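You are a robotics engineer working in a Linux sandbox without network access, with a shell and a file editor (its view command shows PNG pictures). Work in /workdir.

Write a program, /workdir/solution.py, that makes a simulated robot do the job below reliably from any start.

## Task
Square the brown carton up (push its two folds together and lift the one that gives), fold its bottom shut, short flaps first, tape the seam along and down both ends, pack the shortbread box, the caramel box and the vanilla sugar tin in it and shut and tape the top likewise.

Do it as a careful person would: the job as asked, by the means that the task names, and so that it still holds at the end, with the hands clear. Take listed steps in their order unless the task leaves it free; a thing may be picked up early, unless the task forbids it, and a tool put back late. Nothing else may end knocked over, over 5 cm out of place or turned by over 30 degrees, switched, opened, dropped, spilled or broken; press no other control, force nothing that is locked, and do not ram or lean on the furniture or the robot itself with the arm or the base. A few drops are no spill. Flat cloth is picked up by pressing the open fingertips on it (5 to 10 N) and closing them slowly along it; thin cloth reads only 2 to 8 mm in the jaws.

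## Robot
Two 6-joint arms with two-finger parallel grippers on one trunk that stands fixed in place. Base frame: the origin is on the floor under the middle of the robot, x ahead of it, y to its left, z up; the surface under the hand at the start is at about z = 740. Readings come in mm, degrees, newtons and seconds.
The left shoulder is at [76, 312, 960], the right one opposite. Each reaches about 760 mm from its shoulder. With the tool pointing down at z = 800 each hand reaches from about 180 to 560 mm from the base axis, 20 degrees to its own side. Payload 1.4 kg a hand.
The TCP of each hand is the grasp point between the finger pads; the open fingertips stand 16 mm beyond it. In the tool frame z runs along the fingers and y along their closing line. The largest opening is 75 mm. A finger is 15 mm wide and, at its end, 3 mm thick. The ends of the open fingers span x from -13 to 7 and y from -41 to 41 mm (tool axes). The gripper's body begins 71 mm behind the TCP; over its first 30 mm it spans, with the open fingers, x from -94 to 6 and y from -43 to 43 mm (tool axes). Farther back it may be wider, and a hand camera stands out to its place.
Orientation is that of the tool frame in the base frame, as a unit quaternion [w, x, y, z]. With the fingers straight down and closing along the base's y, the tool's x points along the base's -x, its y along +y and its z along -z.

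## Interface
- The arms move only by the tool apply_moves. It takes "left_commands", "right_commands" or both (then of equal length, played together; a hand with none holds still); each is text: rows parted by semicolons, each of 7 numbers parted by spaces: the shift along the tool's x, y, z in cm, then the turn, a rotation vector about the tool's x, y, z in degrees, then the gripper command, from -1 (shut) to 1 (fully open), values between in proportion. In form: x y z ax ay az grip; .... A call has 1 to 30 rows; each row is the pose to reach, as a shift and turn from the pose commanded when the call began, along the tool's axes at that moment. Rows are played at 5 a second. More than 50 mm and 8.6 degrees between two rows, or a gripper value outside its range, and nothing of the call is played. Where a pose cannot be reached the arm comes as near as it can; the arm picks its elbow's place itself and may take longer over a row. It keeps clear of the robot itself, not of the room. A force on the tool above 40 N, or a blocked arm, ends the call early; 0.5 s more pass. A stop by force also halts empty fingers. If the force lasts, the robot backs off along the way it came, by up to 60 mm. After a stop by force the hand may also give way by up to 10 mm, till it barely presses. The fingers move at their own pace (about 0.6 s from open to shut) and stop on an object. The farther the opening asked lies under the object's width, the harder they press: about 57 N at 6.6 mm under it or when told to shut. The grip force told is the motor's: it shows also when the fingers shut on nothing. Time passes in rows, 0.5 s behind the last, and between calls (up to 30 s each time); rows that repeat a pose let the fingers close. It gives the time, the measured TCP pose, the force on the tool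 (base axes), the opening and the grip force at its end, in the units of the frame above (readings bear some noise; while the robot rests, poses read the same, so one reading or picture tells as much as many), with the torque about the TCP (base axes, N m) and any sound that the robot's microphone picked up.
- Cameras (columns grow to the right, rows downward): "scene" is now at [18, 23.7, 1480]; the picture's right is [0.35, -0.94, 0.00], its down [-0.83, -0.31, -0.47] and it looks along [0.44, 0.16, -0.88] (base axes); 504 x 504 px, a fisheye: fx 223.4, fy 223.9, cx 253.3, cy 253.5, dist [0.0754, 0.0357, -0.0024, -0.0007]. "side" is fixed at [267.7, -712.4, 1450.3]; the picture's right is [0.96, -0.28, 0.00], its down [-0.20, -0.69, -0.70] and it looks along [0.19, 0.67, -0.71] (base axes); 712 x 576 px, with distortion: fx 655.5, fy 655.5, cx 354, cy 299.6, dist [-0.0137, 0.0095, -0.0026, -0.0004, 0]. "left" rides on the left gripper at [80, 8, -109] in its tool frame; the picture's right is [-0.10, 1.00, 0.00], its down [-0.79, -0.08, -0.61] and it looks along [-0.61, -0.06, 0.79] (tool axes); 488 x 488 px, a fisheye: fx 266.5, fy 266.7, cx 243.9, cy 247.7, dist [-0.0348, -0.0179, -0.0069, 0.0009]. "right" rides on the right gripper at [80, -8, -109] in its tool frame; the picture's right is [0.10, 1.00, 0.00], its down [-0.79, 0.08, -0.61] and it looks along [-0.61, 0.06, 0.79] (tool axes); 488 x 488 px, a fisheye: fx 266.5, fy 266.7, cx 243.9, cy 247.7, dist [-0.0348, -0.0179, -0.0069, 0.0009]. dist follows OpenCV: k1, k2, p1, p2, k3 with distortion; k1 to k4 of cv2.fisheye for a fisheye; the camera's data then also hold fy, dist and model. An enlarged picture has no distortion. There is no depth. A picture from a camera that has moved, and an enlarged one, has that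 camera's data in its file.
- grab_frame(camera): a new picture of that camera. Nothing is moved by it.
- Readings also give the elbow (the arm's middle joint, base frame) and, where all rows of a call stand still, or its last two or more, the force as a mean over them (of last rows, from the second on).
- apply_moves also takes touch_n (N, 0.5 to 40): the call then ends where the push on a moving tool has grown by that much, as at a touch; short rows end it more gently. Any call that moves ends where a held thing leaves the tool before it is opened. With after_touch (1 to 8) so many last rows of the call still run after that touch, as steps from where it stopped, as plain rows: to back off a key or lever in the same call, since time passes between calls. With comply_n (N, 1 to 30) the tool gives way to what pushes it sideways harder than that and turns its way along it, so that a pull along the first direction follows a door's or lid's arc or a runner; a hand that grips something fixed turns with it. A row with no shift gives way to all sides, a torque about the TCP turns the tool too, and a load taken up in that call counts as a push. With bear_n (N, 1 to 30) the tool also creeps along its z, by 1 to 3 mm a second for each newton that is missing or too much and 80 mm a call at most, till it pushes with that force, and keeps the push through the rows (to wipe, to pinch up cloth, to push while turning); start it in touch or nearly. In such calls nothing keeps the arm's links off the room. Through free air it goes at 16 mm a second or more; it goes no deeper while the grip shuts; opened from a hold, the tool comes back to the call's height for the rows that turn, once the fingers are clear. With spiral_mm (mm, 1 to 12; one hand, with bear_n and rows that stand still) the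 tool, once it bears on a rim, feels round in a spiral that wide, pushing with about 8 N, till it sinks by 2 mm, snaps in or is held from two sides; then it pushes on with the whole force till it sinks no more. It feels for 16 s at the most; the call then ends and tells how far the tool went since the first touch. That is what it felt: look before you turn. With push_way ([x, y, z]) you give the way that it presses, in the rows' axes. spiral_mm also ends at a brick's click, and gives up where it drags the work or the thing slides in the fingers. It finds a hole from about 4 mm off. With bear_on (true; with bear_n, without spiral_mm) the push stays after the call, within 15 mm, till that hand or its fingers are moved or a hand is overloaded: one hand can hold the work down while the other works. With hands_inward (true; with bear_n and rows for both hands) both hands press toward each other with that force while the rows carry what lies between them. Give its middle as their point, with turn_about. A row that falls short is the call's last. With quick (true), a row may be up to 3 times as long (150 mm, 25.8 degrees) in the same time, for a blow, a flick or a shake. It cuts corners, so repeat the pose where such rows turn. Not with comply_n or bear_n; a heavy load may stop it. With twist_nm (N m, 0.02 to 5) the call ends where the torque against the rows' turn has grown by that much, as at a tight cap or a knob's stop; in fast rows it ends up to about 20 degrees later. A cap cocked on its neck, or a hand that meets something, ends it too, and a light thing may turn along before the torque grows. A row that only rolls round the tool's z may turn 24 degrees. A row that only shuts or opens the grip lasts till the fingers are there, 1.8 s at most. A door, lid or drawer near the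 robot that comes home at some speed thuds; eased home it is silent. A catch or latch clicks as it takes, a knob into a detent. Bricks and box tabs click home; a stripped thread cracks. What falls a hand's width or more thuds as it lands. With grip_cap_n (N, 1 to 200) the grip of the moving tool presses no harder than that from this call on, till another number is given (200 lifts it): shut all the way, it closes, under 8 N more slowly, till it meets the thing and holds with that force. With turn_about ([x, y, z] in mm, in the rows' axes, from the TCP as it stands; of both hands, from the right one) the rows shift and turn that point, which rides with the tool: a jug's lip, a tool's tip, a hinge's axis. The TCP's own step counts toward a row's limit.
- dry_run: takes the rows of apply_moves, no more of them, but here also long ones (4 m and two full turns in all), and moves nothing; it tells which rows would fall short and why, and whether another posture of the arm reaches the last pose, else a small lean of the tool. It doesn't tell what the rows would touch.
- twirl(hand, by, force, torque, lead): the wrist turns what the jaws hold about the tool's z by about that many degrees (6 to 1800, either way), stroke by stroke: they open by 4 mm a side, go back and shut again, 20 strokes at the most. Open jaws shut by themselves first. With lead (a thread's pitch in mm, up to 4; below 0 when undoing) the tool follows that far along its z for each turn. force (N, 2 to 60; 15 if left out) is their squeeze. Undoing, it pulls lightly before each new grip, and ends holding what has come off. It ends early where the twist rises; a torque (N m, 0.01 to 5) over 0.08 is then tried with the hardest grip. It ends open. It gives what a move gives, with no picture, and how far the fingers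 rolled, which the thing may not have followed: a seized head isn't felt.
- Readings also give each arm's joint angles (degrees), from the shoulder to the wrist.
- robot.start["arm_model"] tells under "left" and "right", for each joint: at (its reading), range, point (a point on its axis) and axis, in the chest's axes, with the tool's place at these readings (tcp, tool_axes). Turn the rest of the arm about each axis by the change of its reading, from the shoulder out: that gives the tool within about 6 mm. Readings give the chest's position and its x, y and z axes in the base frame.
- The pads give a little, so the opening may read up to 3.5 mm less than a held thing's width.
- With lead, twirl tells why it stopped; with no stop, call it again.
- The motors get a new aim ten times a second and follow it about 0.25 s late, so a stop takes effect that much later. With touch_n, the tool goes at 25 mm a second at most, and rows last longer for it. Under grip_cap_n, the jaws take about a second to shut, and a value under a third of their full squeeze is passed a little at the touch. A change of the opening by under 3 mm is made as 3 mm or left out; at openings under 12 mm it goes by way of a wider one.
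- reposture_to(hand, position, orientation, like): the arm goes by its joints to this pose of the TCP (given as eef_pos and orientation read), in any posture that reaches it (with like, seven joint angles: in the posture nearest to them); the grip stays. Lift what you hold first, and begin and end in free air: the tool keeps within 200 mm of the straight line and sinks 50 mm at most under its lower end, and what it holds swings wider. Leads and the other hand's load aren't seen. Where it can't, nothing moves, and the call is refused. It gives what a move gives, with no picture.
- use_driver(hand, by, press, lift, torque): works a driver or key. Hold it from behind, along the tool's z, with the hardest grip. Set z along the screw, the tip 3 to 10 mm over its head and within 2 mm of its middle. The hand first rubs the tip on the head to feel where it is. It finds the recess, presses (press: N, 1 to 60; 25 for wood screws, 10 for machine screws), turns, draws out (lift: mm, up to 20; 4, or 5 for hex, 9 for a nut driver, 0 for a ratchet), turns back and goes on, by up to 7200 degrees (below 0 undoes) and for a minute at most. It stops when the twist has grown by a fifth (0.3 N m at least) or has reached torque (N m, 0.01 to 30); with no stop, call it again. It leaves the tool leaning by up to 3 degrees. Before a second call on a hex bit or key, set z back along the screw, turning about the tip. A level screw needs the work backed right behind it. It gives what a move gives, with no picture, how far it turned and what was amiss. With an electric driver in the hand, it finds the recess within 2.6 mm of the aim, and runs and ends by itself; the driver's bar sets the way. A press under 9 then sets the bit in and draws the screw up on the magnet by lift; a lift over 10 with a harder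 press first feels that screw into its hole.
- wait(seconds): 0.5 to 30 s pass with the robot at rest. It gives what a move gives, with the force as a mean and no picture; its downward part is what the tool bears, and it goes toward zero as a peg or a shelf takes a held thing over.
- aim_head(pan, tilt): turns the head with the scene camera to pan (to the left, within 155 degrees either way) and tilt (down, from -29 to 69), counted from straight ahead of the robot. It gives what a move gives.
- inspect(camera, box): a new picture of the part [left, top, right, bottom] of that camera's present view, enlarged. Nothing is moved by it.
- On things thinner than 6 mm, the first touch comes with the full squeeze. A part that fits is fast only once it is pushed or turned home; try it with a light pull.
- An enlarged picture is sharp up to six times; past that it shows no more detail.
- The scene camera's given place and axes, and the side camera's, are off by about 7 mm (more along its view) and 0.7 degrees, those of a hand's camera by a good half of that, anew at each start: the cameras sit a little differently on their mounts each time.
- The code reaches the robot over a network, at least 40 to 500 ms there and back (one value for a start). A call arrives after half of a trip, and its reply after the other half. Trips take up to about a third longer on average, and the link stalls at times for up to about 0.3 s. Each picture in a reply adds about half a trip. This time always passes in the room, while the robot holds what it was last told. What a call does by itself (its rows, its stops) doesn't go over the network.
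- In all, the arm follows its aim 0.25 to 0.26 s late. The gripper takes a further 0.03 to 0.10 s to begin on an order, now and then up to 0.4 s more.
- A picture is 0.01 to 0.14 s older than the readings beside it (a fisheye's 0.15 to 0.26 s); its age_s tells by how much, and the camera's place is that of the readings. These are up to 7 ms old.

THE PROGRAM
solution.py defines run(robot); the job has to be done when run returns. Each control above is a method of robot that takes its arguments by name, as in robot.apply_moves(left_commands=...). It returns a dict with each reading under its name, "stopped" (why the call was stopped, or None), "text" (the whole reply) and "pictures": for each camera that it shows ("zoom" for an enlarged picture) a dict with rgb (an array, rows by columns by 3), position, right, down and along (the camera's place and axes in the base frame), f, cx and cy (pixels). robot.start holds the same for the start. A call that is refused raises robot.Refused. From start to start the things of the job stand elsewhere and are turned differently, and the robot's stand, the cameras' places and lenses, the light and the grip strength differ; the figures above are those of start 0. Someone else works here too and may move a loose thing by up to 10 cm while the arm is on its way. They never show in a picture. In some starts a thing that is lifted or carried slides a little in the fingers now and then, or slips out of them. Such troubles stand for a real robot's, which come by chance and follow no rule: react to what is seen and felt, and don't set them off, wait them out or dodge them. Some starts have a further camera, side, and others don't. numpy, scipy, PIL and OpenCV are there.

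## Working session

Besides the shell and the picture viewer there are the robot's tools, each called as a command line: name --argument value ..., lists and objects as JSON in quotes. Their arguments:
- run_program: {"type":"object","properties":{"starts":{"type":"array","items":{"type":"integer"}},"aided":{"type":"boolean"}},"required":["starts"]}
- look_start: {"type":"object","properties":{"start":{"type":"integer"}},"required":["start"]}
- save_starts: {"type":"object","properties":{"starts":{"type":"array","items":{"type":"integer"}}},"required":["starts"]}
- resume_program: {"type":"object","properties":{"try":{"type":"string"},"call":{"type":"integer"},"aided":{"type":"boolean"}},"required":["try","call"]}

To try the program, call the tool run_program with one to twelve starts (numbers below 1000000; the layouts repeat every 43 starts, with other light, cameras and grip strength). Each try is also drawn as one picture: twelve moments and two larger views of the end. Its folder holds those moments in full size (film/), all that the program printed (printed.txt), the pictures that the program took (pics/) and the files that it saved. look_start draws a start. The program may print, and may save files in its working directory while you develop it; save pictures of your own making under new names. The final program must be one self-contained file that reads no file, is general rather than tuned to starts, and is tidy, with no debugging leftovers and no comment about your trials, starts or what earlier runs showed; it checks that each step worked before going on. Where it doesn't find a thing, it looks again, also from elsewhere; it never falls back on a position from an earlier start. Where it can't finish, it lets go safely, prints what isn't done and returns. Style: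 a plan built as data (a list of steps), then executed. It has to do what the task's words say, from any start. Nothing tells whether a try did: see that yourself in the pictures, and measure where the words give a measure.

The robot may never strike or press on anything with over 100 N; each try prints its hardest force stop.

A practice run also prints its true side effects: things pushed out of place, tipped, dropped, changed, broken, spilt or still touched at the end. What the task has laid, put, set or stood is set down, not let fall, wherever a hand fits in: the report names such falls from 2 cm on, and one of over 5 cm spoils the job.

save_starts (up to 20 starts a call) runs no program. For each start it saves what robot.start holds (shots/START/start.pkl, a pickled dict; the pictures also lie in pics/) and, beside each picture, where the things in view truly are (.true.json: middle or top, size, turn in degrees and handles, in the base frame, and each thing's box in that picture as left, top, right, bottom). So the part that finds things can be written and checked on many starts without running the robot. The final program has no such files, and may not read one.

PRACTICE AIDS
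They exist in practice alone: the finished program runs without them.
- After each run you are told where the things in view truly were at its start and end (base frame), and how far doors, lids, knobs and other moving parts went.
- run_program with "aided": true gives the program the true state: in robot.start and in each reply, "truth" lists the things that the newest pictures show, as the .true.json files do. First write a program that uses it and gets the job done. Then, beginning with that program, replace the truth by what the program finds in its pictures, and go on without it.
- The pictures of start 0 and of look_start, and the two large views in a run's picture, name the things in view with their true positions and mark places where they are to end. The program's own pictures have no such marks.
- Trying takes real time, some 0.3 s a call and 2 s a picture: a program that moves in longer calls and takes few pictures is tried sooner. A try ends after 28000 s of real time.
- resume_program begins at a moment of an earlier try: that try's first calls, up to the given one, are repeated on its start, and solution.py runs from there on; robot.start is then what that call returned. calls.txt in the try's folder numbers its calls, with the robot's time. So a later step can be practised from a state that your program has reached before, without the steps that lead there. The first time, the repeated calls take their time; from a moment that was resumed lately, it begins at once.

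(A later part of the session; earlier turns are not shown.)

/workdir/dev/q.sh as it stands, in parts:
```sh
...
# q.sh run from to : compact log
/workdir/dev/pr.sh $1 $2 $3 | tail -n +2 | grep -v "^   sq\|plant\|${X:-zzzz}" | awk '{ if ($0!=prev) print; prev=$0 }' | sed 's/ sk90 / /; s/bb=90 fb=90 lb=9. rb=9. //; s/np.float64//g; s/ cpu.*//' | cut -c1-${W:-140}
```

View /workdir/runs/115_start52/film.png

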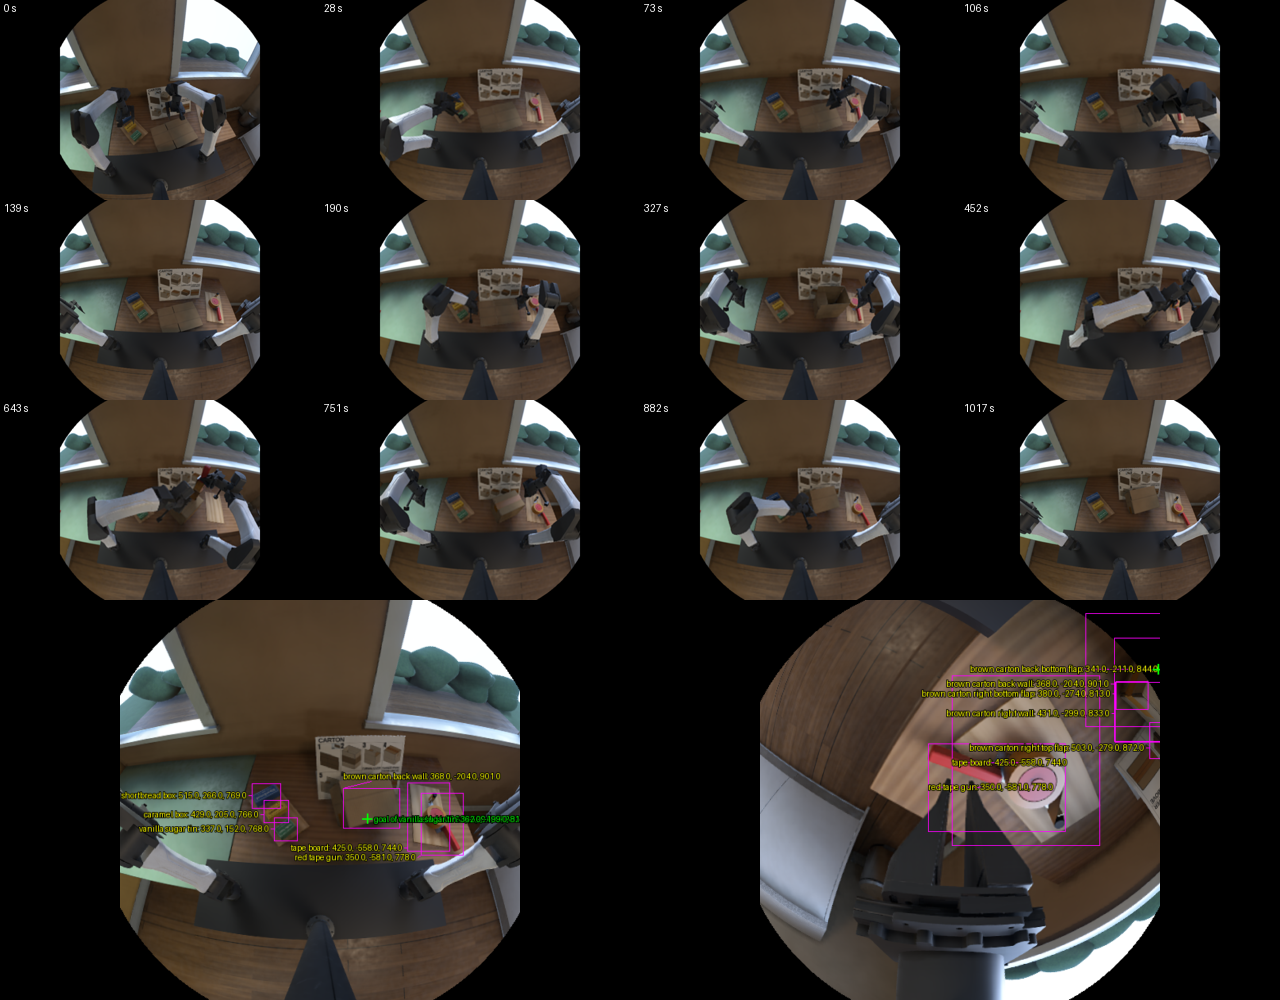

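```bash
cd /workdir/dev; cat job.py
```

```text
# ---------------------------------------------------------------- the steps

class Job:
    """The steps of the job. Each can be begun anew after it went wrong, and checks its outcome."""

    def __init__(self, robot):
        self.rig = Rig(robot)
        self.bench = Bench(self.rig)
        self.planner = Planner(self.bench)
        self.held, self.gun_home, self.attempt = dict.fromkeys(HANDS), None, 0

    def calibrate(self):
        self.bench.calibrate()

    def survey(self):
        self.bench.survey()

    def approach(self, plan):
        """Takes hands to where their strokes on the carton begin, and anew if it has been moved meanwhile."""
        def go_there():
            for hand, keys in strokes.items():
                self.rig.travel(hand, poses_of(keys)[0])

        for attempt in range(4):
            planned, strokes = self.bench.carton, plan(self.bench.carton)
            go_there()
            if np.all(np.array(planned.gap(self.bench.find_carton())) < (5, 3)):
                go_there()
                return strokes
        raise Trouble("the carton does not stay in its place")

    def hover(self, hand, pose, grip, look):
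        """Takes a hand over a thing and looks from there, until the thing lies where the hand expects it."""
        for attempt in range(4):
            self.rig.travel(hand, reaching(pose * grip)[0])
            expected, pose = pose, look()
            if np.all(np.array(expected.gap(pose)) < (12, 8)):
                self.rig.travel(hand, reaching(pose * grip)[0])
                return pose
        raise Trouble("the thing does not stay in its place")

    def hold(self, hand, name=None, grip=None, balls=np.zeros((0, 4)), load=None):
        """Notes what a hand holds, if anything."""
        self.held[hand], self.rig.carried[hand], self.rig.load[hand] = name and (name, grip), balls, load

    # Squaring the carton up

    def make_room(self):
        """Slides the flat carton to where a finger fits beside each of its folds."""
        rig, bench, planner = self.rig, self.bench, self.planner
        for attempt in range(3):
            flat = bench.carton
            goal = planner.flat_place(flat)
            if goal is flat:
                return
            how = planner.best(product((0, 30), (20, 10, 0)), lambda *how: planner.both(drag_strokes(flat, goal, *how)))[1]
            rig.move(self.approach(lambda flat: drag_strokes(flat, goal, *how)), step=6)
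            bench.expect(bench.form._replace(pose=goal))
            bench.aside(*HANDS)
            bench.find_carton(30)

    def plant(self, hand, how):
        """Sets a fingertip on the table beside a fold; it is there when it stands lower than on the carton."""
        def touch(gap):
            rig.go(hand, rig.sent[hand].moved(max(0, TABLE + 25 - rig.tip(hand)[2]) * Z),
                   beside_fold(flat, hand, gap, 22, *how), step=12)
            rig.go(hand, Key(beside_fold(flat, hand, gap, -4, *how), -4 * Z), step=6, hold=1)
            return rig.tip(hand)[2]

        rig, flat = self.rig, self.bench.carton
        top = touch(-25)
        for gap in (8, 13, 4, 19, 0):
            level = touch(gap)
            print('   plant',hand,gap,'%.1f %.1f'%(top,level))
            if level < top - 3.5:
                return rig.correct(hand, (TABLE - level) * Z)
        raise Trouble("no room for a finger beside the carton's %s fold" % hand)

    def squeeze(self):
        """Pushes the flat carton's folds together and lifts the one that gives."""
        def plan(flat):
            hows.append(self.planner.squeezing(flat)[1])
            return squeeze_strokes(flat, *hows[-1])

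        def span():
            left, right = (flat.pose.local(rig.tip(hand)) for hand in HANDS)
            print('   sq',fm(left),fm(right),fm(rig.force('left')@flat.pose.R),fm(rig.force('right')@flat.pose.R),'%.0f'%np.linalg.norm(left-right),end=''); state('',('lw',))
            if left[1] - right[1] < 335 or left[2] > 8:
                raise Trouble("a finger has slipped off its fold")
            return np.linalg.norm(left - right)

        rig, bench, hows = self.rig, self.bench, []
        if bench.form.skew > 15:
            return
        rig.set_jaws(0, *HANDS)
        self.make_room()
        strokes = self.approach(plan)
        for hand in HANDS:
            self.plant(hand, hows[-1])
        flat, spans = bench.form, []
        bench.expect(*(flat._replace(skew=skew) for skew in (42, 2, 18, 24, 30, 36, 48, 54, 60)))
        for stage, step in ((1, 3), (2, 8)):
            rig.move({hand: [keys[stage]] for hand, keys in strokes.items()}, step=step)
            spans.append(span())
        for push in (21, 25):
            for force, angle in ((14, 4), (push, 6), (18, 16), (8, 30)):
                keys = squeeze_keys(flat.pose, *hows[-1], force, angle)
                rig.move({hand: [aim_of(hand, key, SIDEWAYS_LEAD)] for hand, key in keys.items()}, step=8, hold=2)
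                spans.append(span())
            if spans[-1] < spans[1] - 6:
                break
        else:
            rig.move({hand: keys[2:0:-1] for hand, keys in strokes.items()}, step=8)
            raise Trouble("the carton's folds do not give")
        rig.move({hand: keys[4:] for hand, keys in strokes.items()}, step=9)
        bench.aside(*HANDS)
        bench.find_carton()
        if bench.form.skew < 15:
            raise Trouble("the carton has stayed flat")

    def square(self):
        """Tips the leaning walls over until they stay upright."""
        def plan(tube):
            hows.append(self.planner.overturning(tube, bench.form.skew)[1])
            return overturn_strokes(tube, bench.form.skew, *hows[-1])[0]

        rig, bench, hows = self.rig, self.bench, []
        for attempt in range(2):
            if bench.form.skew >= 82:
                return
            rig.set_jaws(0, *HANDS)
            strokes, leaning = self.approach(plan), bench.form
            _, away, over = overturn_strokes(leaning.pose, leaning.skew, *hows[-1])
            slid = leaning.pose.along(0, -hows[-1][0], 0)
            bench.expect(*(Form(slid, leaning.size, skew) for skew in (90, 30, 38, 46, 54, 62, *range(70, 112, 4))))
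            rig.move(strokes, step=9)
            rig.go("left", away, away.pose.moved(130 * Z + 60 * Y))
            rig.go("right", *over[:2], step=7)
            rig.call("wait", seconds=15)
            rig.go("right", *over[2:], step=9)
            bench.aside(*HANDS)
            bench.find_carton(30)
        if not 74 <= bench.form.skew <= 106:
            raise Trouble("the carton is not square")

    # Turning and moving the carton

    def carry(self, strokes, *outcomes):
        """Pinches a flap, takes the carton along by it and lets go."""
        rig, ((hand, keys),) = self.rig, strokes.items()
        rig.go(hand, *keys[1:3], step=10)
        rig.set_jaws(0, hand)
        rig.go(hand, keys[3], step=7, hold=3)
        if not 0.5 < rig.opening(hand) < 7:
            raise Trouble("the flap is not between the fingers")
        self.bench.expect(*outcomes)
        rig.go(hand, *keys[4:-1], step=12)
        rig.grip(hand, 30)
        rig.go(hand, keys[-1], step=12)

    def stand_up(self, height):
        """Raises the lying carton by its upper flap and stands it, with that end up, where it is needed."""
        def plan(lying):
            ease, (place, hand, grip, bend, sag) = planner.raising(lying, height, goal)
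            if ease < -5:
                raise Trouble("the carton's flap is out of reach")
            places.append(place)
            rig.set_jaws(PINCH_OPENING, hand)
            return {hand: pinch_stroke(raising(lying, place, height, bend, sag), 3, grip)}

        rig, bench, planner, places = self.rig, self.bench, self.planner, []
        if not bench.form.flaps:
            goal = planner.sealing_place(TALL) if height == TALL else planner.packing_place(list(GOODS))
            strokes, lying = self.approach(plan), bench.form
            standing = Form(places[-1], height, lying.skew, (0, 0, 0, -8))
            self.carry(strokes, standing, lying)
            bench.expect(*(standing._replace(skew=skew) for skew in (range(74, 103, 4) if height == TALL else [90])), lying)
            bench.aside(*strokes)
            bench.find_carton(35, 15)
        if not bench.form.flaps:
            raise Trouble("the carton has not stood up")
        for side in range(4):
            bench.measure_flap(side, range(-30, 16, 2))
        print('   flaps',bench.form.flaps,bench.form.skew)

    def tow(self, strokes, goal):
        """Presses on the carton and slides it; the soft arms are led on by as much as they lag."""
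        rig, bench = self.rig, self.bench
        rig.move({hand: keys[1:3] for hand, keys in strokes.items()}, step=7)
        wanted = {hand: goal.at(bench.carton.local(rig.tip(hand))) for hand in strokes}
        bench.expect(*(bench.form._replace(pose=bench.carton.blend(goal, share)) for share in (1, 0.5, 0)))
        rig.move({hand: keys[3:] for hand, keys in strokes.items()}, step=7)
        for attempt in range(3):
            lags = {hand: (wanted[hand] - rig.tip(hand)) * (1, 1, 0) for hand in strokes}
            print('   tow lag',[fm(l) for l in lags.values()]); show(rig,'tow',list(strokes),True)
            if max(map(np.linalg.norm, lags.values())) < 5:
                break
            rig.move({hand: [rig.sent[hand].moved(np.clip(lag, -12, 12))] for hand, lag in lags.items()}, step=5)
        ends = {hand: Pose(rig.pose(hand).p, keys[3].pose.R) for hand, keys in strokes.items()}
        rig.move({hand: [Key(end, -4 * Z), end.moved(35 * Z), end.moved(75 * Z)] for hand, end in ends.items()}, step=9)

    def slide(self, goal):
        """Slides the standing carton to a goal: by a long flap while one is upright, else by pressing on it."""
        def plan(carton):
            ease, opening, strokes = planner.pulling(carton, goal, upright) if upright else planner.towing(carton, goal, shut)
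            if ease < -2:
                raise Trouble("the carton is out of reach")
            rig.set_jaws(opening, *strokes)
            return strokes

        rig, bench, planner = self.rig, self.bench, self.planner
        upright, shut = [side for side in (1, 3) if bench.form.flaps[side] < 20], is_shut(bench.form)
        strokes = self.approach(plan)
        if upright:
            self.carry(strokes, bench.form._replace(pose=goal), bench.form)
        else:
            self.tow(strokes, goal)
        bench.aside(*strokes)
        bench.find_carton(30, 15)

    def shift(self, ease, better):
        """Brings the standing carton to a better place, unless a step is easy enough where it is."""
        bench = self.bench
        for attempt in range(3):
            if ease(bench.carton) >= 7:
                return
            goal = better()
            if np.all(np.array(goal.gap(bench.carton)) < (8, 2)):
                break
            self.slide(goal)
        if ease(bench.carton) < -2:
            raise Trouble("the carton is out of reach")

    def lay_down(self):
        """Clamps the carton's ends between the hands and rolls it over: its open end then faces the robot, or is up."""
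        def plan(carton):
            path = rolling(ground(carton), place, follow)
            ease, hows = planner.clamping(path)
            if ease < 0:
                raise Trouble("the carton's ends are out of reach")
            return {hand: clamp_stroke(hand, path, *hows[hand]) for hand in HANDS}

        def ease_at(carton):
            return min(planner.clamping(rolling(ground(carton), ground(carton), 65)[:2])[0], max(0, 127 - carton.yaw))

        rig, bench, planner = self.rig, self.bench, self.planner
        if not is_shut(bench.form):
            return
        self.shift(ease_at, lambda: planner.rolling_place(bench.carton))
        place, follow = planner.rolling(ground(bench.carton), planner.packing_place(list(GOODS)))[1]
        rig.set_jaws(0, *HANDS)
        strokes = self.approach(plan)
        upright = Form(flat_pose(*place.p[:2], TABLE + SHORT, place.yaw + 90), SHORT, 90, (0,) * 4)
        unrolled = bench.form._replace(pose=bench.carton.blend(upright.pose.moved((TALL - SHORT) * Z), 0.5))
        bench.expect(Form(place, TALL + CARD, 90), upright, unrolled)
        rig.move(strokes, step=8)
        bench.aside(*HANDS)
        bench.find_carton(50, 18)
        if is_shut(bench.form):
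            raise Trouble("the carton has not rolled over")

    # Folding

    def fold(self, side):
        """Folds a flap in, and again if it springs back too far."""
        def plan(carton):
            hand, *how = planner.folding(carton, side)[1]
            rig.set_jaws(0, hand)
            return {hand: fold_stroke(carton, side, min(bench.form.flaps[side], 50), *how)}

        def ease(carton):
            return planner.sealing(carton, range(side, 4, 2)) if side % 2 else planner.folding(carton, side, 7)[0]

        rig, bench, planner = self.rig, self.bench, self.planner
        usual, most, seconds = ((62, 100, 0.5), (53, 68, 25))[side % 2]
        for attempt in range(2):
            if bench.form.flaps[side] >= 50:
                return
            self.shift(ease, lambda: planner.sealing_place(bench.form.size))
            (hand, keys), = self.approach(plan).items()
            folded = with_flaps(bench.form, usual, side)
            bench.expect(folded, bench.form, with_flaps(folded, usual / 2, side))
            rig.go(hand, keys[1], step=7)
            rig.go(hand, keys[2], step=8)
            rig.go(hand, *keys[3:], step=6)
            rig.call("wait", seconds=seconds)
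            show(rig,'folded',[hand],True)
            rig.go(hand, *poses_of(keys[7:3:-1]), keys[4].pose.moved(45 * Z), step=12)
            bench.expect(*(folded._replace(skew=skew) for skew in {folded.skew, (folded.skew + 90) / 2, 90}))
            bench.aside(hand)
            bench.find_carton()
            bench.measure_flap(side, range(-12, most, 2))
            print('   rest',bench.form.flaps,bench.form.skew); state()
        if bench.form.flaps[side] < 45:
            raise Trouble("the flap does not stay down")

    def crimp(self, side):
        """Pinches a folded short flap far in, so that it stays level: one that stands proud jams the long flaps."""
        def plan(carton):
            hand, *how = planner.crimping(carton, side)[1]
            rig.set_jaws(75, hand)
            return {hand: crimp_stroke(carton, side, *how)}

        rig, bench, planner = self.rig, self.bench, self.planner
        self.shift(lambda carton: planner.crimping(carton, side)[0] + 3, lambda: planner.sealing_place(bench.form.size))
        (hand, keys), = self.approach(plan).items()
        bench.expect(with_flaps(bench.form, 87, side), bench.form)
        rig.go(hand, *keys[1:3], step=7)
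        show(rig,'level',[hand],True)
        rig.set_jaws(56, hand)
        rig.go(hand, keys[3], step=6)
        show(rig,'deep',[hand],True)
        for share in (1.0, 0.58, 0.58):
            depth = -bench.carton.local(rig.tip(hand))[2]
            rig.grip(hand, np.clip(share * depth + 1, 13, 45), grip_cap_n=18)
            print('   d %.0f gf %.0f'%(depth,rig.now[hand+'_gripper_force']),end=''); show(rig,'',[hand],True)
        opening = rig.opening(hand)
        rig.call("wait", seconds=10 if bench.form.size == TALL else 30)
        rig.grip(hand, 56, grip_cap_n=200)
        rig.go(hand, *poses_of(keys[2::-1]), step=12)
        bench.aside(hand)
        bench.find_carton()
        bench.measure_flap(side, range(40, 112, 3))
        print('   rest',bench.form.flaps,bench.form.skew); state()
        if depth < 0.8 * opening or bench.form.flaps[side] < 72:
            raise Trouble("the flap does not stay level")

    # The tape gun

    def hold_gun(self, grip):
        self.hold("right", "gun", grip, gun_balls(grip)[0], (GUN_WEIGHT, grip.local(GUN_CENTRE)))

    def take_gun(self, grip):
        """Takes the gun by its handle and lifts it."""
        rig, bench = self.rig, self.bench
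        rig.set_jaws(55, "right")
        gun = self.hover("right", bench.gun, grip, lambda: bench.find_gun(hand="right"))
        self.gun_home = self.gun_home or gun
        rig.go("right", *reaching(gun * grip), step=12, hold=1)
        if not 15 < rig.grip("right", 0, 5, grip_cap_n=200) < 30:
            raise Trouble("the tape gun's handle is not between the fingers")
        del bench.boxes["gun"]
        self.hold_gun(grip)
        rig.go("right", rig.sent["right"].moved(40 * Z), step=10)

    def measure_grip(self):
        """Sees how the gun sits in the hand by now."""
        if self.rig.opening("right") < 10:
            raise Trouble("the tape gun has slipped out")
        score, grip = true_grip(Edges(self.rig.glance("right")), self.rig.pose("right"), self.held["right"][1])
        print('    grip %.2f moved %s'%(score,fm(grip.gap(self.held["right"][1]))))
        if score > 0.5:
            self.hold_gun(grip)
        return self.held["right"][1]

    def lay_gun(self, place):
        rig = self.rig
        rig.travel("right", (place * self.held["right"][1]).moved(45 * Z))
        pose = place * self.measure_grip()
        rig.go("right", pose.moved(25 * Z), pose.moved(6 * Z), step=6)
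        self.hold("right")
        self.bench.note_gun(place)
        rig.go("right", pose, step=3, hold=1)
        rig.grip("right", 55)
        rig.go("right", reaching(pose)[0], step=12)

    def move_gun(self, place):
        self.take_gun(*self.planner.gun_moving(self.bench.gun, place)[1])
        self.lay_gun(place)
        self.bench.aside("right", wide=True)

    def return_gun(self):
        for attempt in range(3):
            if self.gun_home is None or np.all(np.array(self.bench.find_gun().gap(self.gun_home)) < (25, 15)):
                return
            self.move_gun(self.gun_home)
        raise Trouble("the tape gun is not back in its place")

    # Taping

    def roll(self, places, step=5):
        """Takes the gun's roller through some places. Tells whether tape was heard to come off the roll up to the end."""
        self.rig.heard.clear()
        self.rig.go("right", *tape_stroke(self.bench.carton, self.held["right"][1], places), step=step)
        print('   roll',places[-1],''.join(w[0] for w in self.rig.heard),roller(self))
        return [sound for sound in self.rig.heard if sound in ("rip", "snap")][-1:] == ["rip"]

    def start_tape(self, lean):
        """Holds the long flaps down, and runs tape up the right end and on to them."""
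        def plan(carton):
            ease, how = self.planner.taping(carton, 10, [lean])
            if ease < -3:
                raise Trouble("the carton is out of the gun's reach")
            hows.append(how)
            return {"right": tape_stroke(carton, self.held["right"][1], up_the_end(0)), "left": hold_stroke(carton, *how[1])}

        rig, bench, hows = self.rig, self.bench, []
        rig.set_jaws(70, "left")
        holding, unsealed = self.approach(plan)["left"], bench.form
        for key, opening in zip(holding[1:], (70, 64, 44, 24)):
            rig.set_jaws(opening, "left")
            rig.go("left", key, step=6)
        show(rig,'hold',['left']); state(); print('   at',fm(bench.carton.local(rig.tip("left"))))
        _, across, height = bench.carton.local(rig.tip("left"))
        if abs(across) > 9 or not -8 < height < 10:
            raise Trouble("the left hand does not hold the long flaps down")
        self.measure_grip()
        if not any(self.roll(up_the_end(push)) for push in (5, 7, 9)):
            raise Trouble("the tape does not stick to the right end")
        self.roll(ON_TO_THE_TOP)
        bench.expect(with_flaps(unsealed, 90, 0, 1, 2, 3), unsealed)
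        rig.go("left", holding[-1].pose, holding[-2].pose.moved(8 * Z), holding[0].pose.moved(75 * bench.carton.R[:, 0]), step=10)
        rig.set_jaws(PIN_OPENING, "left")
        bench.aside("left", wide=True)
        return pin_stroke(bench.carton, *hows[-1][2])

    def end_tape(self, pinning):
        """Runs the tape on along the seam, pins the carton, runs the tape down the left end and cuts it."""
        rig = self.rig
        self.measure_grip()
        self.roll(ALONG_THE_SEAM)
        rig.travel("left", pinning[0].pose)
        rig.go("left", *pinning[1:], step=7)
        self.measure_grip()
        self.roll(OVER_THE_EDGE)
        for push in (7, 9):
            if self.roll(down_the_end(push)):
                break
        for slant in (57, 68):
            self.roll(cutting(slant))
            if "snap" in rig.heard:
                break
        self.roll(OFF_THE_END, 12)
        rig.go("left", *pinning[1::-1], step=10)
        self.bench.aside("left", wide=True)

    def is_taped(self):
        """Whether the carton is seen shut, with the strip run out down its left end."""
        return is_shut(self.bench.form) and self.bench.shows_tape(SEAM) and self.bench.shows_tape(LEFT_END)

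    def tape(self):
        bench, planner = self.bench, self.planner
        if self.attempt and self.is_taped():
            return
        for long_side in (1, 3):
            self.fold(long_side)
        self.shift(lambda carton: planner.taping(carton, 10)[0], lambda: planner.sealing_place(bench.form.size))
        lean = planner.taping(bench.carton, 10)[1][0]
        for enough in (10, ENOUGH):
            if planner.handling([bench.find_gun()], gun_grip(lean)) >= enough:
                break
            self.move_gun(*planner.parking(bench.gun, gun_grip(lean))[1])
        self.take_gun(gun_grip(lean))
        self.end_tape(self.start_tape(lean))
        self.lay_gun(bench.gun)
        bench.aside("right", wide=True)
        bench.find_carton(30, 15)
        if not self.is_taped():
            raise Trouble("the tape does not run along the seam and down both ends")

    # Packing

    def pick(self, hand, name, how):
        """Takes one of the goods and lifts it."""
        rig, bench = self.rig, self.bench
        pose, half = bench.boxes[name]
        grip, seated = (goods_grip(2 * half, PACKING[name][0], *how[:n]) for n in (4, 2))
        rig.set_jaws(75, hand)
        pose = self.hover(hand, pose, grip, lambda: bench.refind_goods(name, hand))
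        rig.go(hand, *reaching(pose * grip), step=10, hold=1)
        rig.grip(hand, 0, 7, grip_cap_n=GOODS_SQUEEZE)
        self.hold(hand, name, seated, goods_balls(2 * half, seated), (GOODS_WEIGHT, seated.local((0, 0, 0))))
        bench.boxes[name] = Pose(), half
        rig.go(hand, rig.sent[hand].moved(35 * Z), step=8)
        show(rig,'picked',[hand])
        if not -6 < rig.opening(hand) - 2 * half[1] < 5:
            raise Trouble("the %s is not between the fingers" % name)

    def release(self, hand, keys):
        """Sets down what a hand holds by the last keys of a stroke, and opens the fingers just enough."""
        rig = self.rig
        rig.go(hand, *keys[:-1], step=7)
        rig.load[hand] = None
        rig.go(hand, keys[-1], step=3, hold=1)
        show(rig,'down',[hand])
        self.hold(hand)
        rig.grip(hand, rig.opening(hand) + 12, grip_cap_n=200)

    def set_down(self, hand, place, grip):
        name, pose = self.held[hand][0], place * grip
        self.rig.travel(hand, pose.moved(45 * Z))
        self.release(hand, [pose.moved(8 * Z), pose, Key(pose, -3 * Z)])
        self.bench.boxes[name] = place, self.bench.boxes[name][1]
        self.rig.set_jaws(75, hand)
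        self.rig.go(hand, reaching(pose)[0], step=12)

    def relay(self, name):
        """The left hand brings one of the goods within the right one's reach."""
        bench, planner = self.bench, self.planner
        place, half = bench.boxes[name]
        ease, how = planner.picking("left", name, place)
        further, spot = planner.relaying(name, how[1])
        print('   picking %.0f'%ease,how)
        if min(ease, further) < 0:
            raise Trouble("the %s is out of reach" % name)
        self.pick("left", name, how)
        self.set_down("left", spot[0], goods_grip(2 * half, PACKING[name][0], spot[1], how[1]))
        bench.aside("left", wide=True)

    def pack(self, name):
        def plan(carton):
            ease, keys = planner.packing(carton, name)
            if ease < -2:
                raise Trouble("the carton is out of reach")
            return {"right": keys}

        rig, bench, planner = self.rig, self.bench, self.planner
        if name in bench.fallen:
            self.approach(plan)
            if bench.in_carton(name):
                return bench.aside("right")
            bench.aside("right", wide=True)
        bench.find_goods(name)
        self.shift(lambda carton: planner.filling(carton, [name]) + 3, lambda: planner.packing_place([name]))
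        for attempt in range(2):
            if planner.picking("right", name, bench.boxes[name][0])[0] < ENOUGH + 2 * self.attempt:
                self.relay(name)
        self.pick("right", name, planner.picking("right", name, bench.boxes[name][0])[1])
        keys = self.approach(plan)["right"]
        rig.go("right", *keys[1:3], step=10)
        self.release("right", keys[3:])
        rig.go("right", *keys[-3::-1], step=10)
        if not bench.in_carton(name):
            bench.fallen.add(name)
            raise Trouble("the %s is not seen in the carton" % name)
        bench.aside("right")
        bench.find_carton()

    # After a step went wrong

    def back_off(self, hand):
        """Takes the force off a hand, lets go of a flap, and draws the hand back and up out of the carton's way."""
        rig, bench = self.rig, self.bench
        if self.held[hand] and rig.grip(hand, 0, 7) < 10:
            name = self.held[hand][0]
            bench.fallen.add(name)
            if name in GOODS:
                bench.boxes[name] = flat_pose(*rig.tip(hand)[:2], TABLE, 0), bench.boxes[name][1]
            self.hold(hand)
        rig.play({hand: [rig.sent[hand].blend(rig.pose(hand), k / 8) for k in range(1, 9)]})
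        if not self.held[hand]:
            rig.grip(hand, rig.opening(hand) + 12, grip_cap_n=200)
        for shift in (-30 * rig.sent[hand].R[:, 2], *[40 * Z] * 5):
            if clearance(rig.arm(hand), bench.boxes.values())[0] > 20 or margin(hand, rig.sent[hand].moved(shift)) < 0:
                break
            rig.go(hand, rig.sent[hand].moved(shift), step=10)

    def put_away(self, hand):
        """Lays down whatever a hand still holds."""
        name, grip = self.held[hand]
        if name == "gun":
            return self.lay_gun(self.bench.gun)
        ease, (place,) = self.planner.best(zip(self.planner.free_spots(name)), lambda place: self.planner.ease(
            hand, reaching(place * grip), 75, ignore=[name]), 5)
        self.set_down(hand, place, grip)

    def recover(self):
        """Frees the hands, takes them away, and looks at the carton and the gun anew."""
        for hand in HANDS:
            self.back_off(hand)
        for hand in HANDS:
            if self.held[hand]:
                self.put_away(hand)
            self.bench.aside(hand, wide=True)
        if "low" not in self.bench.boxes:
            self.bench.find_carton(60, 25)
            if "gun" not in self.bench.boxes:
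                self.bench.find_gun(self.rig.look())

    def finish(self):
        self.bench.aside(*HANDS, wide=True)


# ---------------------------------------------------------------- the plan

def closing(end):
    return [("fold the %s's left short flap" % end, Job.fold, 0),
            ("fold the %s's right short flap" % end, Job.fold, 2),
            ("pinch the %s's left short flap level" % end, Job.crimp, 0),
            ("pinch the %s's right short flap level" % end, Job.crimp, 2),
            ("fold the %s's near long flap" % end, Job.fold, 1),
            ("fold the %s's far long flap" % end, Job.fold, 3),
            ("tape the %s along and down both ends" % end, Job.tape)]


PLAN = [("calibrate the arms and cameras", Job.calibrate),
        ("find the things", Job.survey),
        ("push the carton's folds together", Job.squeeze),
        ("square the carton up", Job.square),
        ("stand it bottom up", Job.stand_up, TALL),
        *closing("bottom"),
        ("roll it on to its side", Job.lay_down),
        ("stand it on its bottom", Job.stand_up, SHORT),
        *[("pack the %s" % name, Job.pack, name) for name in GOODS],
        *closing("top"),
        ("put the tape gun back", Job.return_gun),
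        ("take the hands clear", Job.finish)]
ATTEMPTS = 5
```

```bash
cd /workdir/dev; sed -n '182,232p;262,310p' /workdir/runs/115_start45/printed.txt | sed 's/ sk90 / /; s/bb=90 fb=90 lb=9. rb=9. //; s/np.float64//g; s/ cpu.*//' | cut -c1-150
```

```text
== 12 roll it on to its side [0] call 263 t 775
  plan clamping ('-50', {'right': (0, 45, 30)})
  plan towing ('13', 0, ['left', 'right'])
  see carton (442 -140 140) sc 0.36 sk88  err (1.8 -0.3 0.3)
   tow lag ['(8 3 0)', '(-16 6 -0)']
tow     L(435 -58 919) F(-3 0 5) R(442 -261 920) F(4 0 6) <> c(374 -198 866) y-60 t90 lw=87 
   tow lag ['(-1 2 0)', '(-4 3 -0)']
tow     L(444 -57 918) F(-7 2 5) R(430 -258 920) F(3 -1 4) <> c(370 -192 866) y-65 t90 lw=87 
   tow lag ['(-1 2 0)', '(-2 2 -0)']
tow     L(444 -57 918) F(-2 -1 8) R(428 -258 920) F(4 -1 5) <> c(370 -192 866) y-65 t90 lw=87 
  see carton (437 -156 115) sc 0.30 sk88  err (-3.8 6.7 0.7)
  plan clamping ('12', {'right': (30, 45, 60), 'left': (0, 45, 30)})
  plan packing_place [475.0 -190.0 844.0 | x -0.36 0.93 0.00]
  plan rolling ('12', ([420.0 -170.0 740.0 | x 0.98 0.21 0.00], 65))
  plan clamping ('12', {'right': (30, 35, 75), 'left': (0, 45, 45)})
  see carton (439 -166 112) sc 0.25 sk88  err (-1.7 -2.9 -2.2)
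  plan clamping ('13', {'right': (30, 35, 75), 'left': (0, 45, 45)})
  see carton (437 -156 115) sc 0.30 sk88  err (-3.8 6.7 0.7)
  plan clamping ('12', {'right': (30, 35, 75), 'left': (0, 45, 45)})
  see carton (437 -155 115) sc 0.26 sk88  err (-4.0 8.2 0.4)
  see carton (407 -174 102) sc 0.30 sk88  err (-0.9 -3.0 -0.2)
   tape (0.45 0.39 0.32 0.18 0.09 0.19 0.28 0.36 0.59)
TROUBLE the carton has not rolled over @ ['lay_down']
 <> c(332 -185 866) y-77 t90 bt=2 lw=87 
  see carton (407 -174 102) sc 0.30 sk88  err (-0.9 -3.0 -0.5)
== 12 roll it on to its side [1] call 295 t 879
  plan clamping ('11', {'right': (0, 45, 30), 'left': (0, 45, 30)})
  plan packing_place [475.0 -190.0 844.0 | x -0.36 0.93 0.00]
  plan rolling ('7', ([420.0 -170.0 740.0 | x 0.98 0.21 0.00], 65))
  plan clamping ('13', {'right': (30, 35, 75), 'left': (0, 45, 45)})
  see carton (406 -164 103) sc 0.27 sk88  err (-2.2 7.1 0.7)
  plan clamping ('13', {'right': (30, 35, 75), 'left': (0, 45, 45)})
  see carton (406 -163 103) sc 0.28 sk88  err (-2.2 7.7 0.7)
  see carton (407 -164 103) sc 0.31 sk88  err (-1.6 6.9 0.7)
   tape (0.41 0.36 0.23 0.11 0.12 0.23 0.35 0.47 0.61)
TROUBLE the carton has not rolled over @ ['lay_down']
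 <> c(333 -184 866) y-78 t90 lw=87 
  see carton (408 -174 101) sc 0.32 sk88  err (-0.7 -3.2 -0.4)
== 12 roll it on to its side [2] call 313 t 941
  plan clamping ('11', {'right': (0, 45, 30), 'left': (0, 45, 30)})
  plan packing_place [475.0 -190.0 844.0 | x -0.36 0.93 0.00]
  plan rolling ('8', ([420.0 -170.0 740.0 | x 0.98 0.21 0.00], 65))
  plan clamping ('13', {'right': (30, 35, 75), 'left': (0, 45, 45)})
  see carton (408 -174 101) sc 0.28 sk88  err (-0.7 -3.2 -0.4)
  see carton (413 -165 10) sc 0.40 lying err (-35.7 -6.4 -0.2)
== 13 stand it on its bottom [0] call 321 t 985
  plan packing_place [475.0 -190.0 844.0 | x -0.36 0.93 0.00]
  plan raising ('12', ([475.0 -190.0 844.0 | x -0.36 0.93 0.00], 'left', (1, -60, 24.0), 40, 0))
  see carton (414 -165 9) sc 0.30 lying err (-35.1 -5.8 -0.7)
  see carton (467 -192 112) sc 0.31  err (-0.3 1.5 0.9)
   flaps (0, 0, 4, -2) 90
== 16 pack the vanilla sugar tin [0] call 405 t 1233
  goods vanil [(0.45)] (323 89 768 -86) (325 89 768 94)
  plan relaying ('11', ([295.0 -75.0 759.0 | x 0.50 0.87 0.00], 1))
   refind 0.56 top 0.87 (327 92 -87) (325 89 768 94)
picked  R(328 78 799) F(0 -0 -1) o0.4
TROUBLE the vanilla sugar tin is not between the fingers @ ['pack', 'pick']
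 <> c(551 -169 793) y-76 t90 ft=-9 lw=87 
  see carton (477 -190 104) sc 0.35  err (0.3 1.6 -0.7)
== 16 pack the vanilla sugar tin [1] call 423 t 1274
  see carton (476 -189 104) sc 0.37  err (-0.9 2.2 -0.2)
   inside 0.00
  goods vanil [(0.49), (0.52), (0.49)] (348 47 776 -89) (356 47 768 91)
  plan relaying ('8', ([280.0 -60.0 767.5 | x -0.77 0.64 0.00], 1))
   refind 0.40 top 0.88 (358 34 -90) (356 47 768 91)
   refind 0.45 top 0.91 (359 32 -89) (356 47 768 91)
picked  R(357 19 812) F(2 2 -2) o54.4
TROUBLE the vanilla sugar tin is not between the fingers @ ['pack', 'pick']
 <> c(551 -169 793) y-76 t90 ft=-9 lw=87 
down    R(283 -56 773) F(2 -0 1) o54.4
  see carton (477 -190 104) sc 0.36  err (0.3 1.6 -0.7)
== 16 pack the vanilla sugar tin [2] call 454 t 1344
  see carton (477 -190 104) sc 0.38  err (0.3 1.6 -0.4)
   inside 0.00
  goods vanil [(0.62), (0.47), (0.55)] (303 -63 759 -19) (305 -64 759 -20)
  plan relaying ('11', ([295.0 -75.0 759.0 | x 0.50 0.87 0.00], 1))
  plan relaying ('8', ([295.0 -75.0 759.0 | x 0.50 0.87 0.00], 1))
   picking 12 (-1, -15, -21, -10)
   refind 0.48 top 0.56 (306 -64 -20) (305 -64 759 -20)
picked  L(298 -61 792) F(1 0 -1)
TROUBLE the vanilla sugar tin is not between the fingers @ ['pack', 'relay', 'pick']
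 <> c(551 -169 793) y-76 t90 ft=-9 lw=87 
  see carton (478 -190 104) sc 0.34  err (0.9 1.6 -0.4)
== 16 pack the vanilla sugar tin [3] call 477 t 1398
  see carton (478 -190 104) sc 0.36  err (0.7 1.6 -0.4)
   inside 0.00
  goods vanil [(0.55), (0.4), (0.54)] (299 -105 759 -25) (301 -106 759 -25)
  plan relaying ('11', ([295.0 -75.0 759.0 | x 0.50 0.87 0.00], 1))
  plan relaying ('8', ([295.0 -75.0 759.0 | x 0.50 0.87 0.00], 1))
   picking 6 (-1, -15, -14, -10)
   refind 0.53 top 0.47 (302 -107 -25) (301 -106 759 -25)
picked  L(294 -99 786) F(-2 1 -1) o57.0
down    L(310 -59 772) F(2 0 6) o54.8
   refind 0.61 top 0.86 (308 -67 60) (305 -68 759 -120)
   refind 0.61 top 0.89 (309 -67 60) (305 -68 759 -120)
picked  R(301 -78 787) F(0 0 -2) o54.8
  see carton (476 -189 104) sc 0.38  err (-0.6 2.2 -0.4)
down    R(455 -195 808) F(2 1 7) o54.8
   inside 0.16
  see carton (477 -190 104) sc 0.34  err (-0.0 1.6 -0.7)
```

```bash
cd /workdir/dev; sed -n '311,470p' /workdir/runs/115_start45/printed.txt | sed 's/ sk90 / /; s/bb=90 fb=90 lb=9. rb=9. //; s/np.float64//g; s/ cpu.*//; s/stopped in row \(..\) (right hand): the force on the tool passed its limit/F\1/' | awk '{ if ($0!=prev) print; prev=$0 }' | grep -v "plan taping\|^   d " | cut -c1-150
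```

```text
== 17 fold the top's left short flap [0] call 522 t 1519
  plan folding ('15', ('right', 0, -15, 22))
  see carton (476 -189 104) sc 0.37  err (-0.6 2.2 -0.4)
folded  R(473 -126 810) F(-0 0 7) <> c(551 -169 792) y-76 t90 ft=-9 lt=123 lw=87 
  see carton (476 -190 104) sc 0.33  err (-0.6 1.6 -0.2)
   rest (78, 0, 4, -2) 90
 <> c(551 -169 792) y-76 t90 ft=-9 lt=68 lw=87 
== 18 fold the top's right short flap [0] call 531 t 1548
  plan folding ('15', ('right', 0, 15, 22))
  see carton (477 -189 104) sc 0.37  err (-0.0 2.2 -0.7)
folded  R(504 -250 809) F(0 -1 7) <> c(551 -169 792) y-76 t90 ft=-9 lt=97 rt=122 lw=87 
  see carton (475 -191 106) sc 0.29  err (-2.0 0.8 1.6)
   rest (78, 0, 72, -2) 90
 <> c(551 -169 792) y-76 t90 ft=-9 lt=68 rt=68 lw=87 
== 19 pinch the top's left short flap level [0] call 540 t 1574
  plan crimping ('15', ('right', 1, 10, 15))
  see carton (476 -191 106) sc 0.36  err (-0.6 0.8 1.6)
level   R(427 -94 841) F(-2 -2 2) <> c(551 -169 792) y-76 t90 ft=-9 lt=88 rt=68 lw=87 
deep    R(428 -99 811) F(2 1 4) o55.9 <> c(550 -168 792) y-76 t90 ft=-9 lt=129 rt=68 lw=87 
  see carton (474 -187 106) sc 0.33  err (-2.3 1.3 1.8)
   rest (82, 0, 72, -2) 90
 <> c(550 -166 792) y-76 t90 ft=-9 lt=80 rt=67 lw=87 
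== 20 pinch the top's right short flap level [0] call 552 t 1633
  plan crimping ('15', ('right', -1, 10, 15))
  see carton (474 -187 105) sc 0.35  err (-1.7 1.3 1.3)
level   R(484 -293 841) F(-0 0 1) <> c(550 -166 792) y-76 t90 ft=-9 lt=80 rt=88 lw=87 
deep    R(483 -291 811) F(0 0 3) o55.5 <> c(550 -167 792) y-76 t90 ft=-9 lt=80 rt=125 lw=87 
  see carton (473 -189 106) sc 0.34  err (-3.1 0.9 1.9)
   rest (82, 0, 88, -2) 90
 <> c(550 -168 792) y-76 t90 ft=-9 lt=80 rt=80 lw=87 
== 21 fold the top's near long flap [0] call 564 t 1691
  plan sealing_place [450.0 -170.0 844.0 | x -0.59 0.81 0.00]
  plan pulling ('14', 64.0, ['right'])
  see carton (474 -189 105) sc 0.40  err (-1.7 0.9 1.4)
  see carton (457 -166 124) sc 0.29  err (-0.4 1.2 -0.3)
  plan folding ('10', ('right', 15, 30, 22))
  plan folding ('15', ('right', 60, 15, 22))
  plan sealing_place [450.0 -170.0 844.0 | x -0.59 0.81 0.00]
  plan pulling ('14', 64.0, ['right'])
  see carton (454 -166 126) sc 0.31  err (-3.1 1.2 1.7)
  see carton (454 -167 125) sc 0.28  err (-0.7 0.9 0.1)
  plan folding ('12', ('right', 15, 30, 22))
  plan folding ('15', ('right', 60, 15, 22))
  plan folding ('12', ('right', 15, 30, 22))
  see carton (454 -167 125) sc 0.35  err (-0.1 0.9 0.1)
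   !stop 587 F24
        L(201 559 984) F(0 1 0) R(411 -254 911) F(-2 0 7) <> c(519 -123 792) y-54 t90 bt=5 ft=-9 lt=80 rt=80 lw=90 
TROUBLE a move was stopped: F24 at 42 N (the readings are from after the stop); the commanded pose is now the measured one @ ['fold', 'go', 'move']
 <> c(519 -123 792) y-54 t90 bt=5 ft=-9 lt=80 rt=80 lw=90 
   anchor right True (48 5)
  see carton (457 -164 126) sc 0.26  err (-0.1 3.0 0.1)
== 21 fold the top's near long flap [1] call 596 t 1772
  plan folding ('12', ('right', 15, 30, 22))
  plan folding ('15', ('right', 60, 15, 22))
  plan folding ('12', ('right', 15, 30, 22))
  see carton (456 -164 125) sc 0.30  err (-0.7 3.0 -0.1)
   !stop 601 F24
        L(201 559 984) F(0 -1 -1) R(415 -253 906) F(-1 1 7) <> c(526 -118 792) y-54 t90 bt=8 ft=-9 lt=80 rt=80 lw=90 
TROUBLE a move was stopped: F24 at 40 N (the readings are from after the stop); the commanded pose is now the measured one @ ['fold', 'go', 'move']
 <> c(526 -118 792) y-54 t90 bt=8 ft=-9 lt=80 rt=80 lw=90 
   anchor right True (46 4)
  see carton (464 -160 126) sc 0.23  err (0.2 3.3 0.2)
== 21 fold the top's near long flap [2] call 611 t 1807
  plan folding ('11', ('right', 15, 30, 22))
  plan folding ('15', ('right', 60, 15, 22))
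  plan sealing_place [450.0 -170.0 844.0 | x -0.59 0.81 0.00]
  plan pulling ('14', 64.0, ['right'])
  see carton (464 -161 126) sc 0.27  err (-0.4 2.7 -0.0)
  see carton (460 -162 126) sc 0.26  err (-0.0 2.8 0.2)
  plan folding ('12', ('right', 15, 30, 22))
  plan folding ('15', ('right', 60, 15, 22))
  plan folding ('12', ('right', 15, 30, 22))
  see carton (460 -162 126) sc 0.30  err (-0.0 2.8 0.2)
   !stop 626 F24
        L(201 559 983) F(0 0 0) R(415 -253 907) F(-2 2 7) <> c(526 -118 792) y-53 t90 bt=7 ft=-9 lt=80 rt=80 lw=90 
TROUBLE a move was stopped: F24 at 42 N (the readings are from after the stop); the commanded pose is now the measured one @ ['fold', 'go', 'move']
 <> c(526 -118 792) y-53 t90 bt=7 ft=-9 lt=80 rt=80 lw=90 
   anchor right True (48 5)
  see carton (464 -160 127) sc 0.24  err (-0.1 2.9 0.2)
== 21 fold the top's near long flap [3] call 636 t 1868
  plan folding ('11', ('right', 15, 30, 22))
  plan folding ('15', ('right', 60, 15, 22))
  plan sealing_place [450.0 -170.0 844.0 | x -0.59 0.81 0.00]
  plan pulling ('14', 64.0, ['right'])
  see carton (464 -160 126) sc 0.27  err (-0.7 2.9 -0.0)
  see carton (460 -164 126) sc 0.26  err (-0.1 3.0 0.2)
  plan folding ('12', ('right', 15, 30, 22))
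  plan folding ('15', ('right', 60, 15, 22))
  plan folding ('12', ('right', 15, 30, 22))
  see carton (459 -164 126) sc 0.31  err (-0.7 2.4 -0.1)
   !stop 652 stopped (right hand): the force on the tool passed its limit at 40 N (
        L(200 558 983) F(-1 -0 0) R(457 -223 852) F(-2 -1 5) <> c(527 -118 792) y-54 t90 bt=79 ft=-9 lt=89 rt=89 lw=90 
folded  R(457 -223 852) F(-2 -1 5) <> c(527 -118 792) y-54 t90 bt=79 ft=-9 lt=89 rt=89 lw=90 
   anchor right True (13 2)
  see carton (461 -164 128) sc 0.23 (retry 0.19)  err (-4.8 0.5 2.0)
   rest (82, 48, 88, -2) 90
 <> c(527 -118 792) y-54 t90 bt=43 ft=-9 lt=86 rt=86 lw=90 
  plan folding ('10', ('right', 0, 30, 22))
  plan folding ('15', ('right', 60, 15, 22))
  plan sealing_place [450.0 -170.0 844.0 | x -0.59 0.81 0.00]
  plan pulling ('7', 64.0, ['left'])
  see carton (461 -164 128) sc 0.23 (retry 0.20)  err (-4.8 0.5 2.0)
  see carton (459 -163 128) sc 0.22  err (-4.3 4.3 0.2)
  plan folding ('10', ('right', 0, 30, 22))
  plan folding ('15', ('right', 60, 15, 22))
  plan sealing_place [450.0 -170.0 844.0 | x -0.59 0.81 0.00]
  plan pulling ('8', 64.0, ['left'])
  see carton (461 -163 128) sc 0.24 (retry 0.18)  err (-2.3 3.7 0.2)
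  see carton (460 -163 128) sc 0.21  err (-3.6 4.1 0.1)
  plan folding ('10', ('right', 0, 30, 22))
  plan folding ('15', ('right', 60, 15, 22))
  plan sealing_place [450.0 -170.0 844.0 | x -0.59 0.81 0.00]
  plan pulling ('8', 64.0, ['left'])
  see carton (461 -163 129) sc 0.23 (retry 0.20)  err (-2.4 4.1 0.4)
  see carton (461 -164 129) sc 0.21  err (-1.7 3.3 0.2)
  plan folding ('11', ('right', 0, 30, 22))
  see carton (461 -163 129) sc 0.22 (retry 0.17)  err (-1.7 3.9 0.2)
folded  R(438 -214 841) F(-4 1 17) <> c(523 -119 792) y-51 t90 bt=90 ft=-5 lt=90 rt=90 lw=90 
  see carton (466 -161 131) sc 0.29  err (-4.8 4.8 -0.1)
   rest (82, 52, 88, -2) 90
 <> c(528 -115 792) y-49 t90 bt=53 ft=-5 lt=87 rt=87 lw=90 
== 22 fold the top's far long flap [0] call 708 t 2106
  plan sealing_place [450.0 -170.0 844.0 | x -0.59 0.81 0.00]
  plan pulling ('9', 64.0, ['left'])
  see carton (466 -162 131) sc 0.28  err (-4.8 4.2 -0.1)
  see carton (461 -165 129) sc 0.28  err (-4.5 4.1 -0.1)
  plan folding ('15', ('right', 60, 15, 22))
  plan sealing_place [450.0 -170.0 844.0 | x -0.59 0.81 0.00]
  plan pulling ('7', 64.0, ['left'])
  see carton (461 -164 129) sc 0.26  err (-4.5 4.7 -0.1)
  see carton (461 -165 129) sc 0.28  err (-4.4 4.1 -0.0)
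  plan folding ('15', ('right', 60, 15, 22))
  plan sealing_place [450.0 -170.0 844.0 | x -0.59 0.81 0.00]
  plan pulling ('7', 64.0, ['left'])
  see carton (461 -164 129) sc 0.26  err (-4.4 4.7 -0.0)
```

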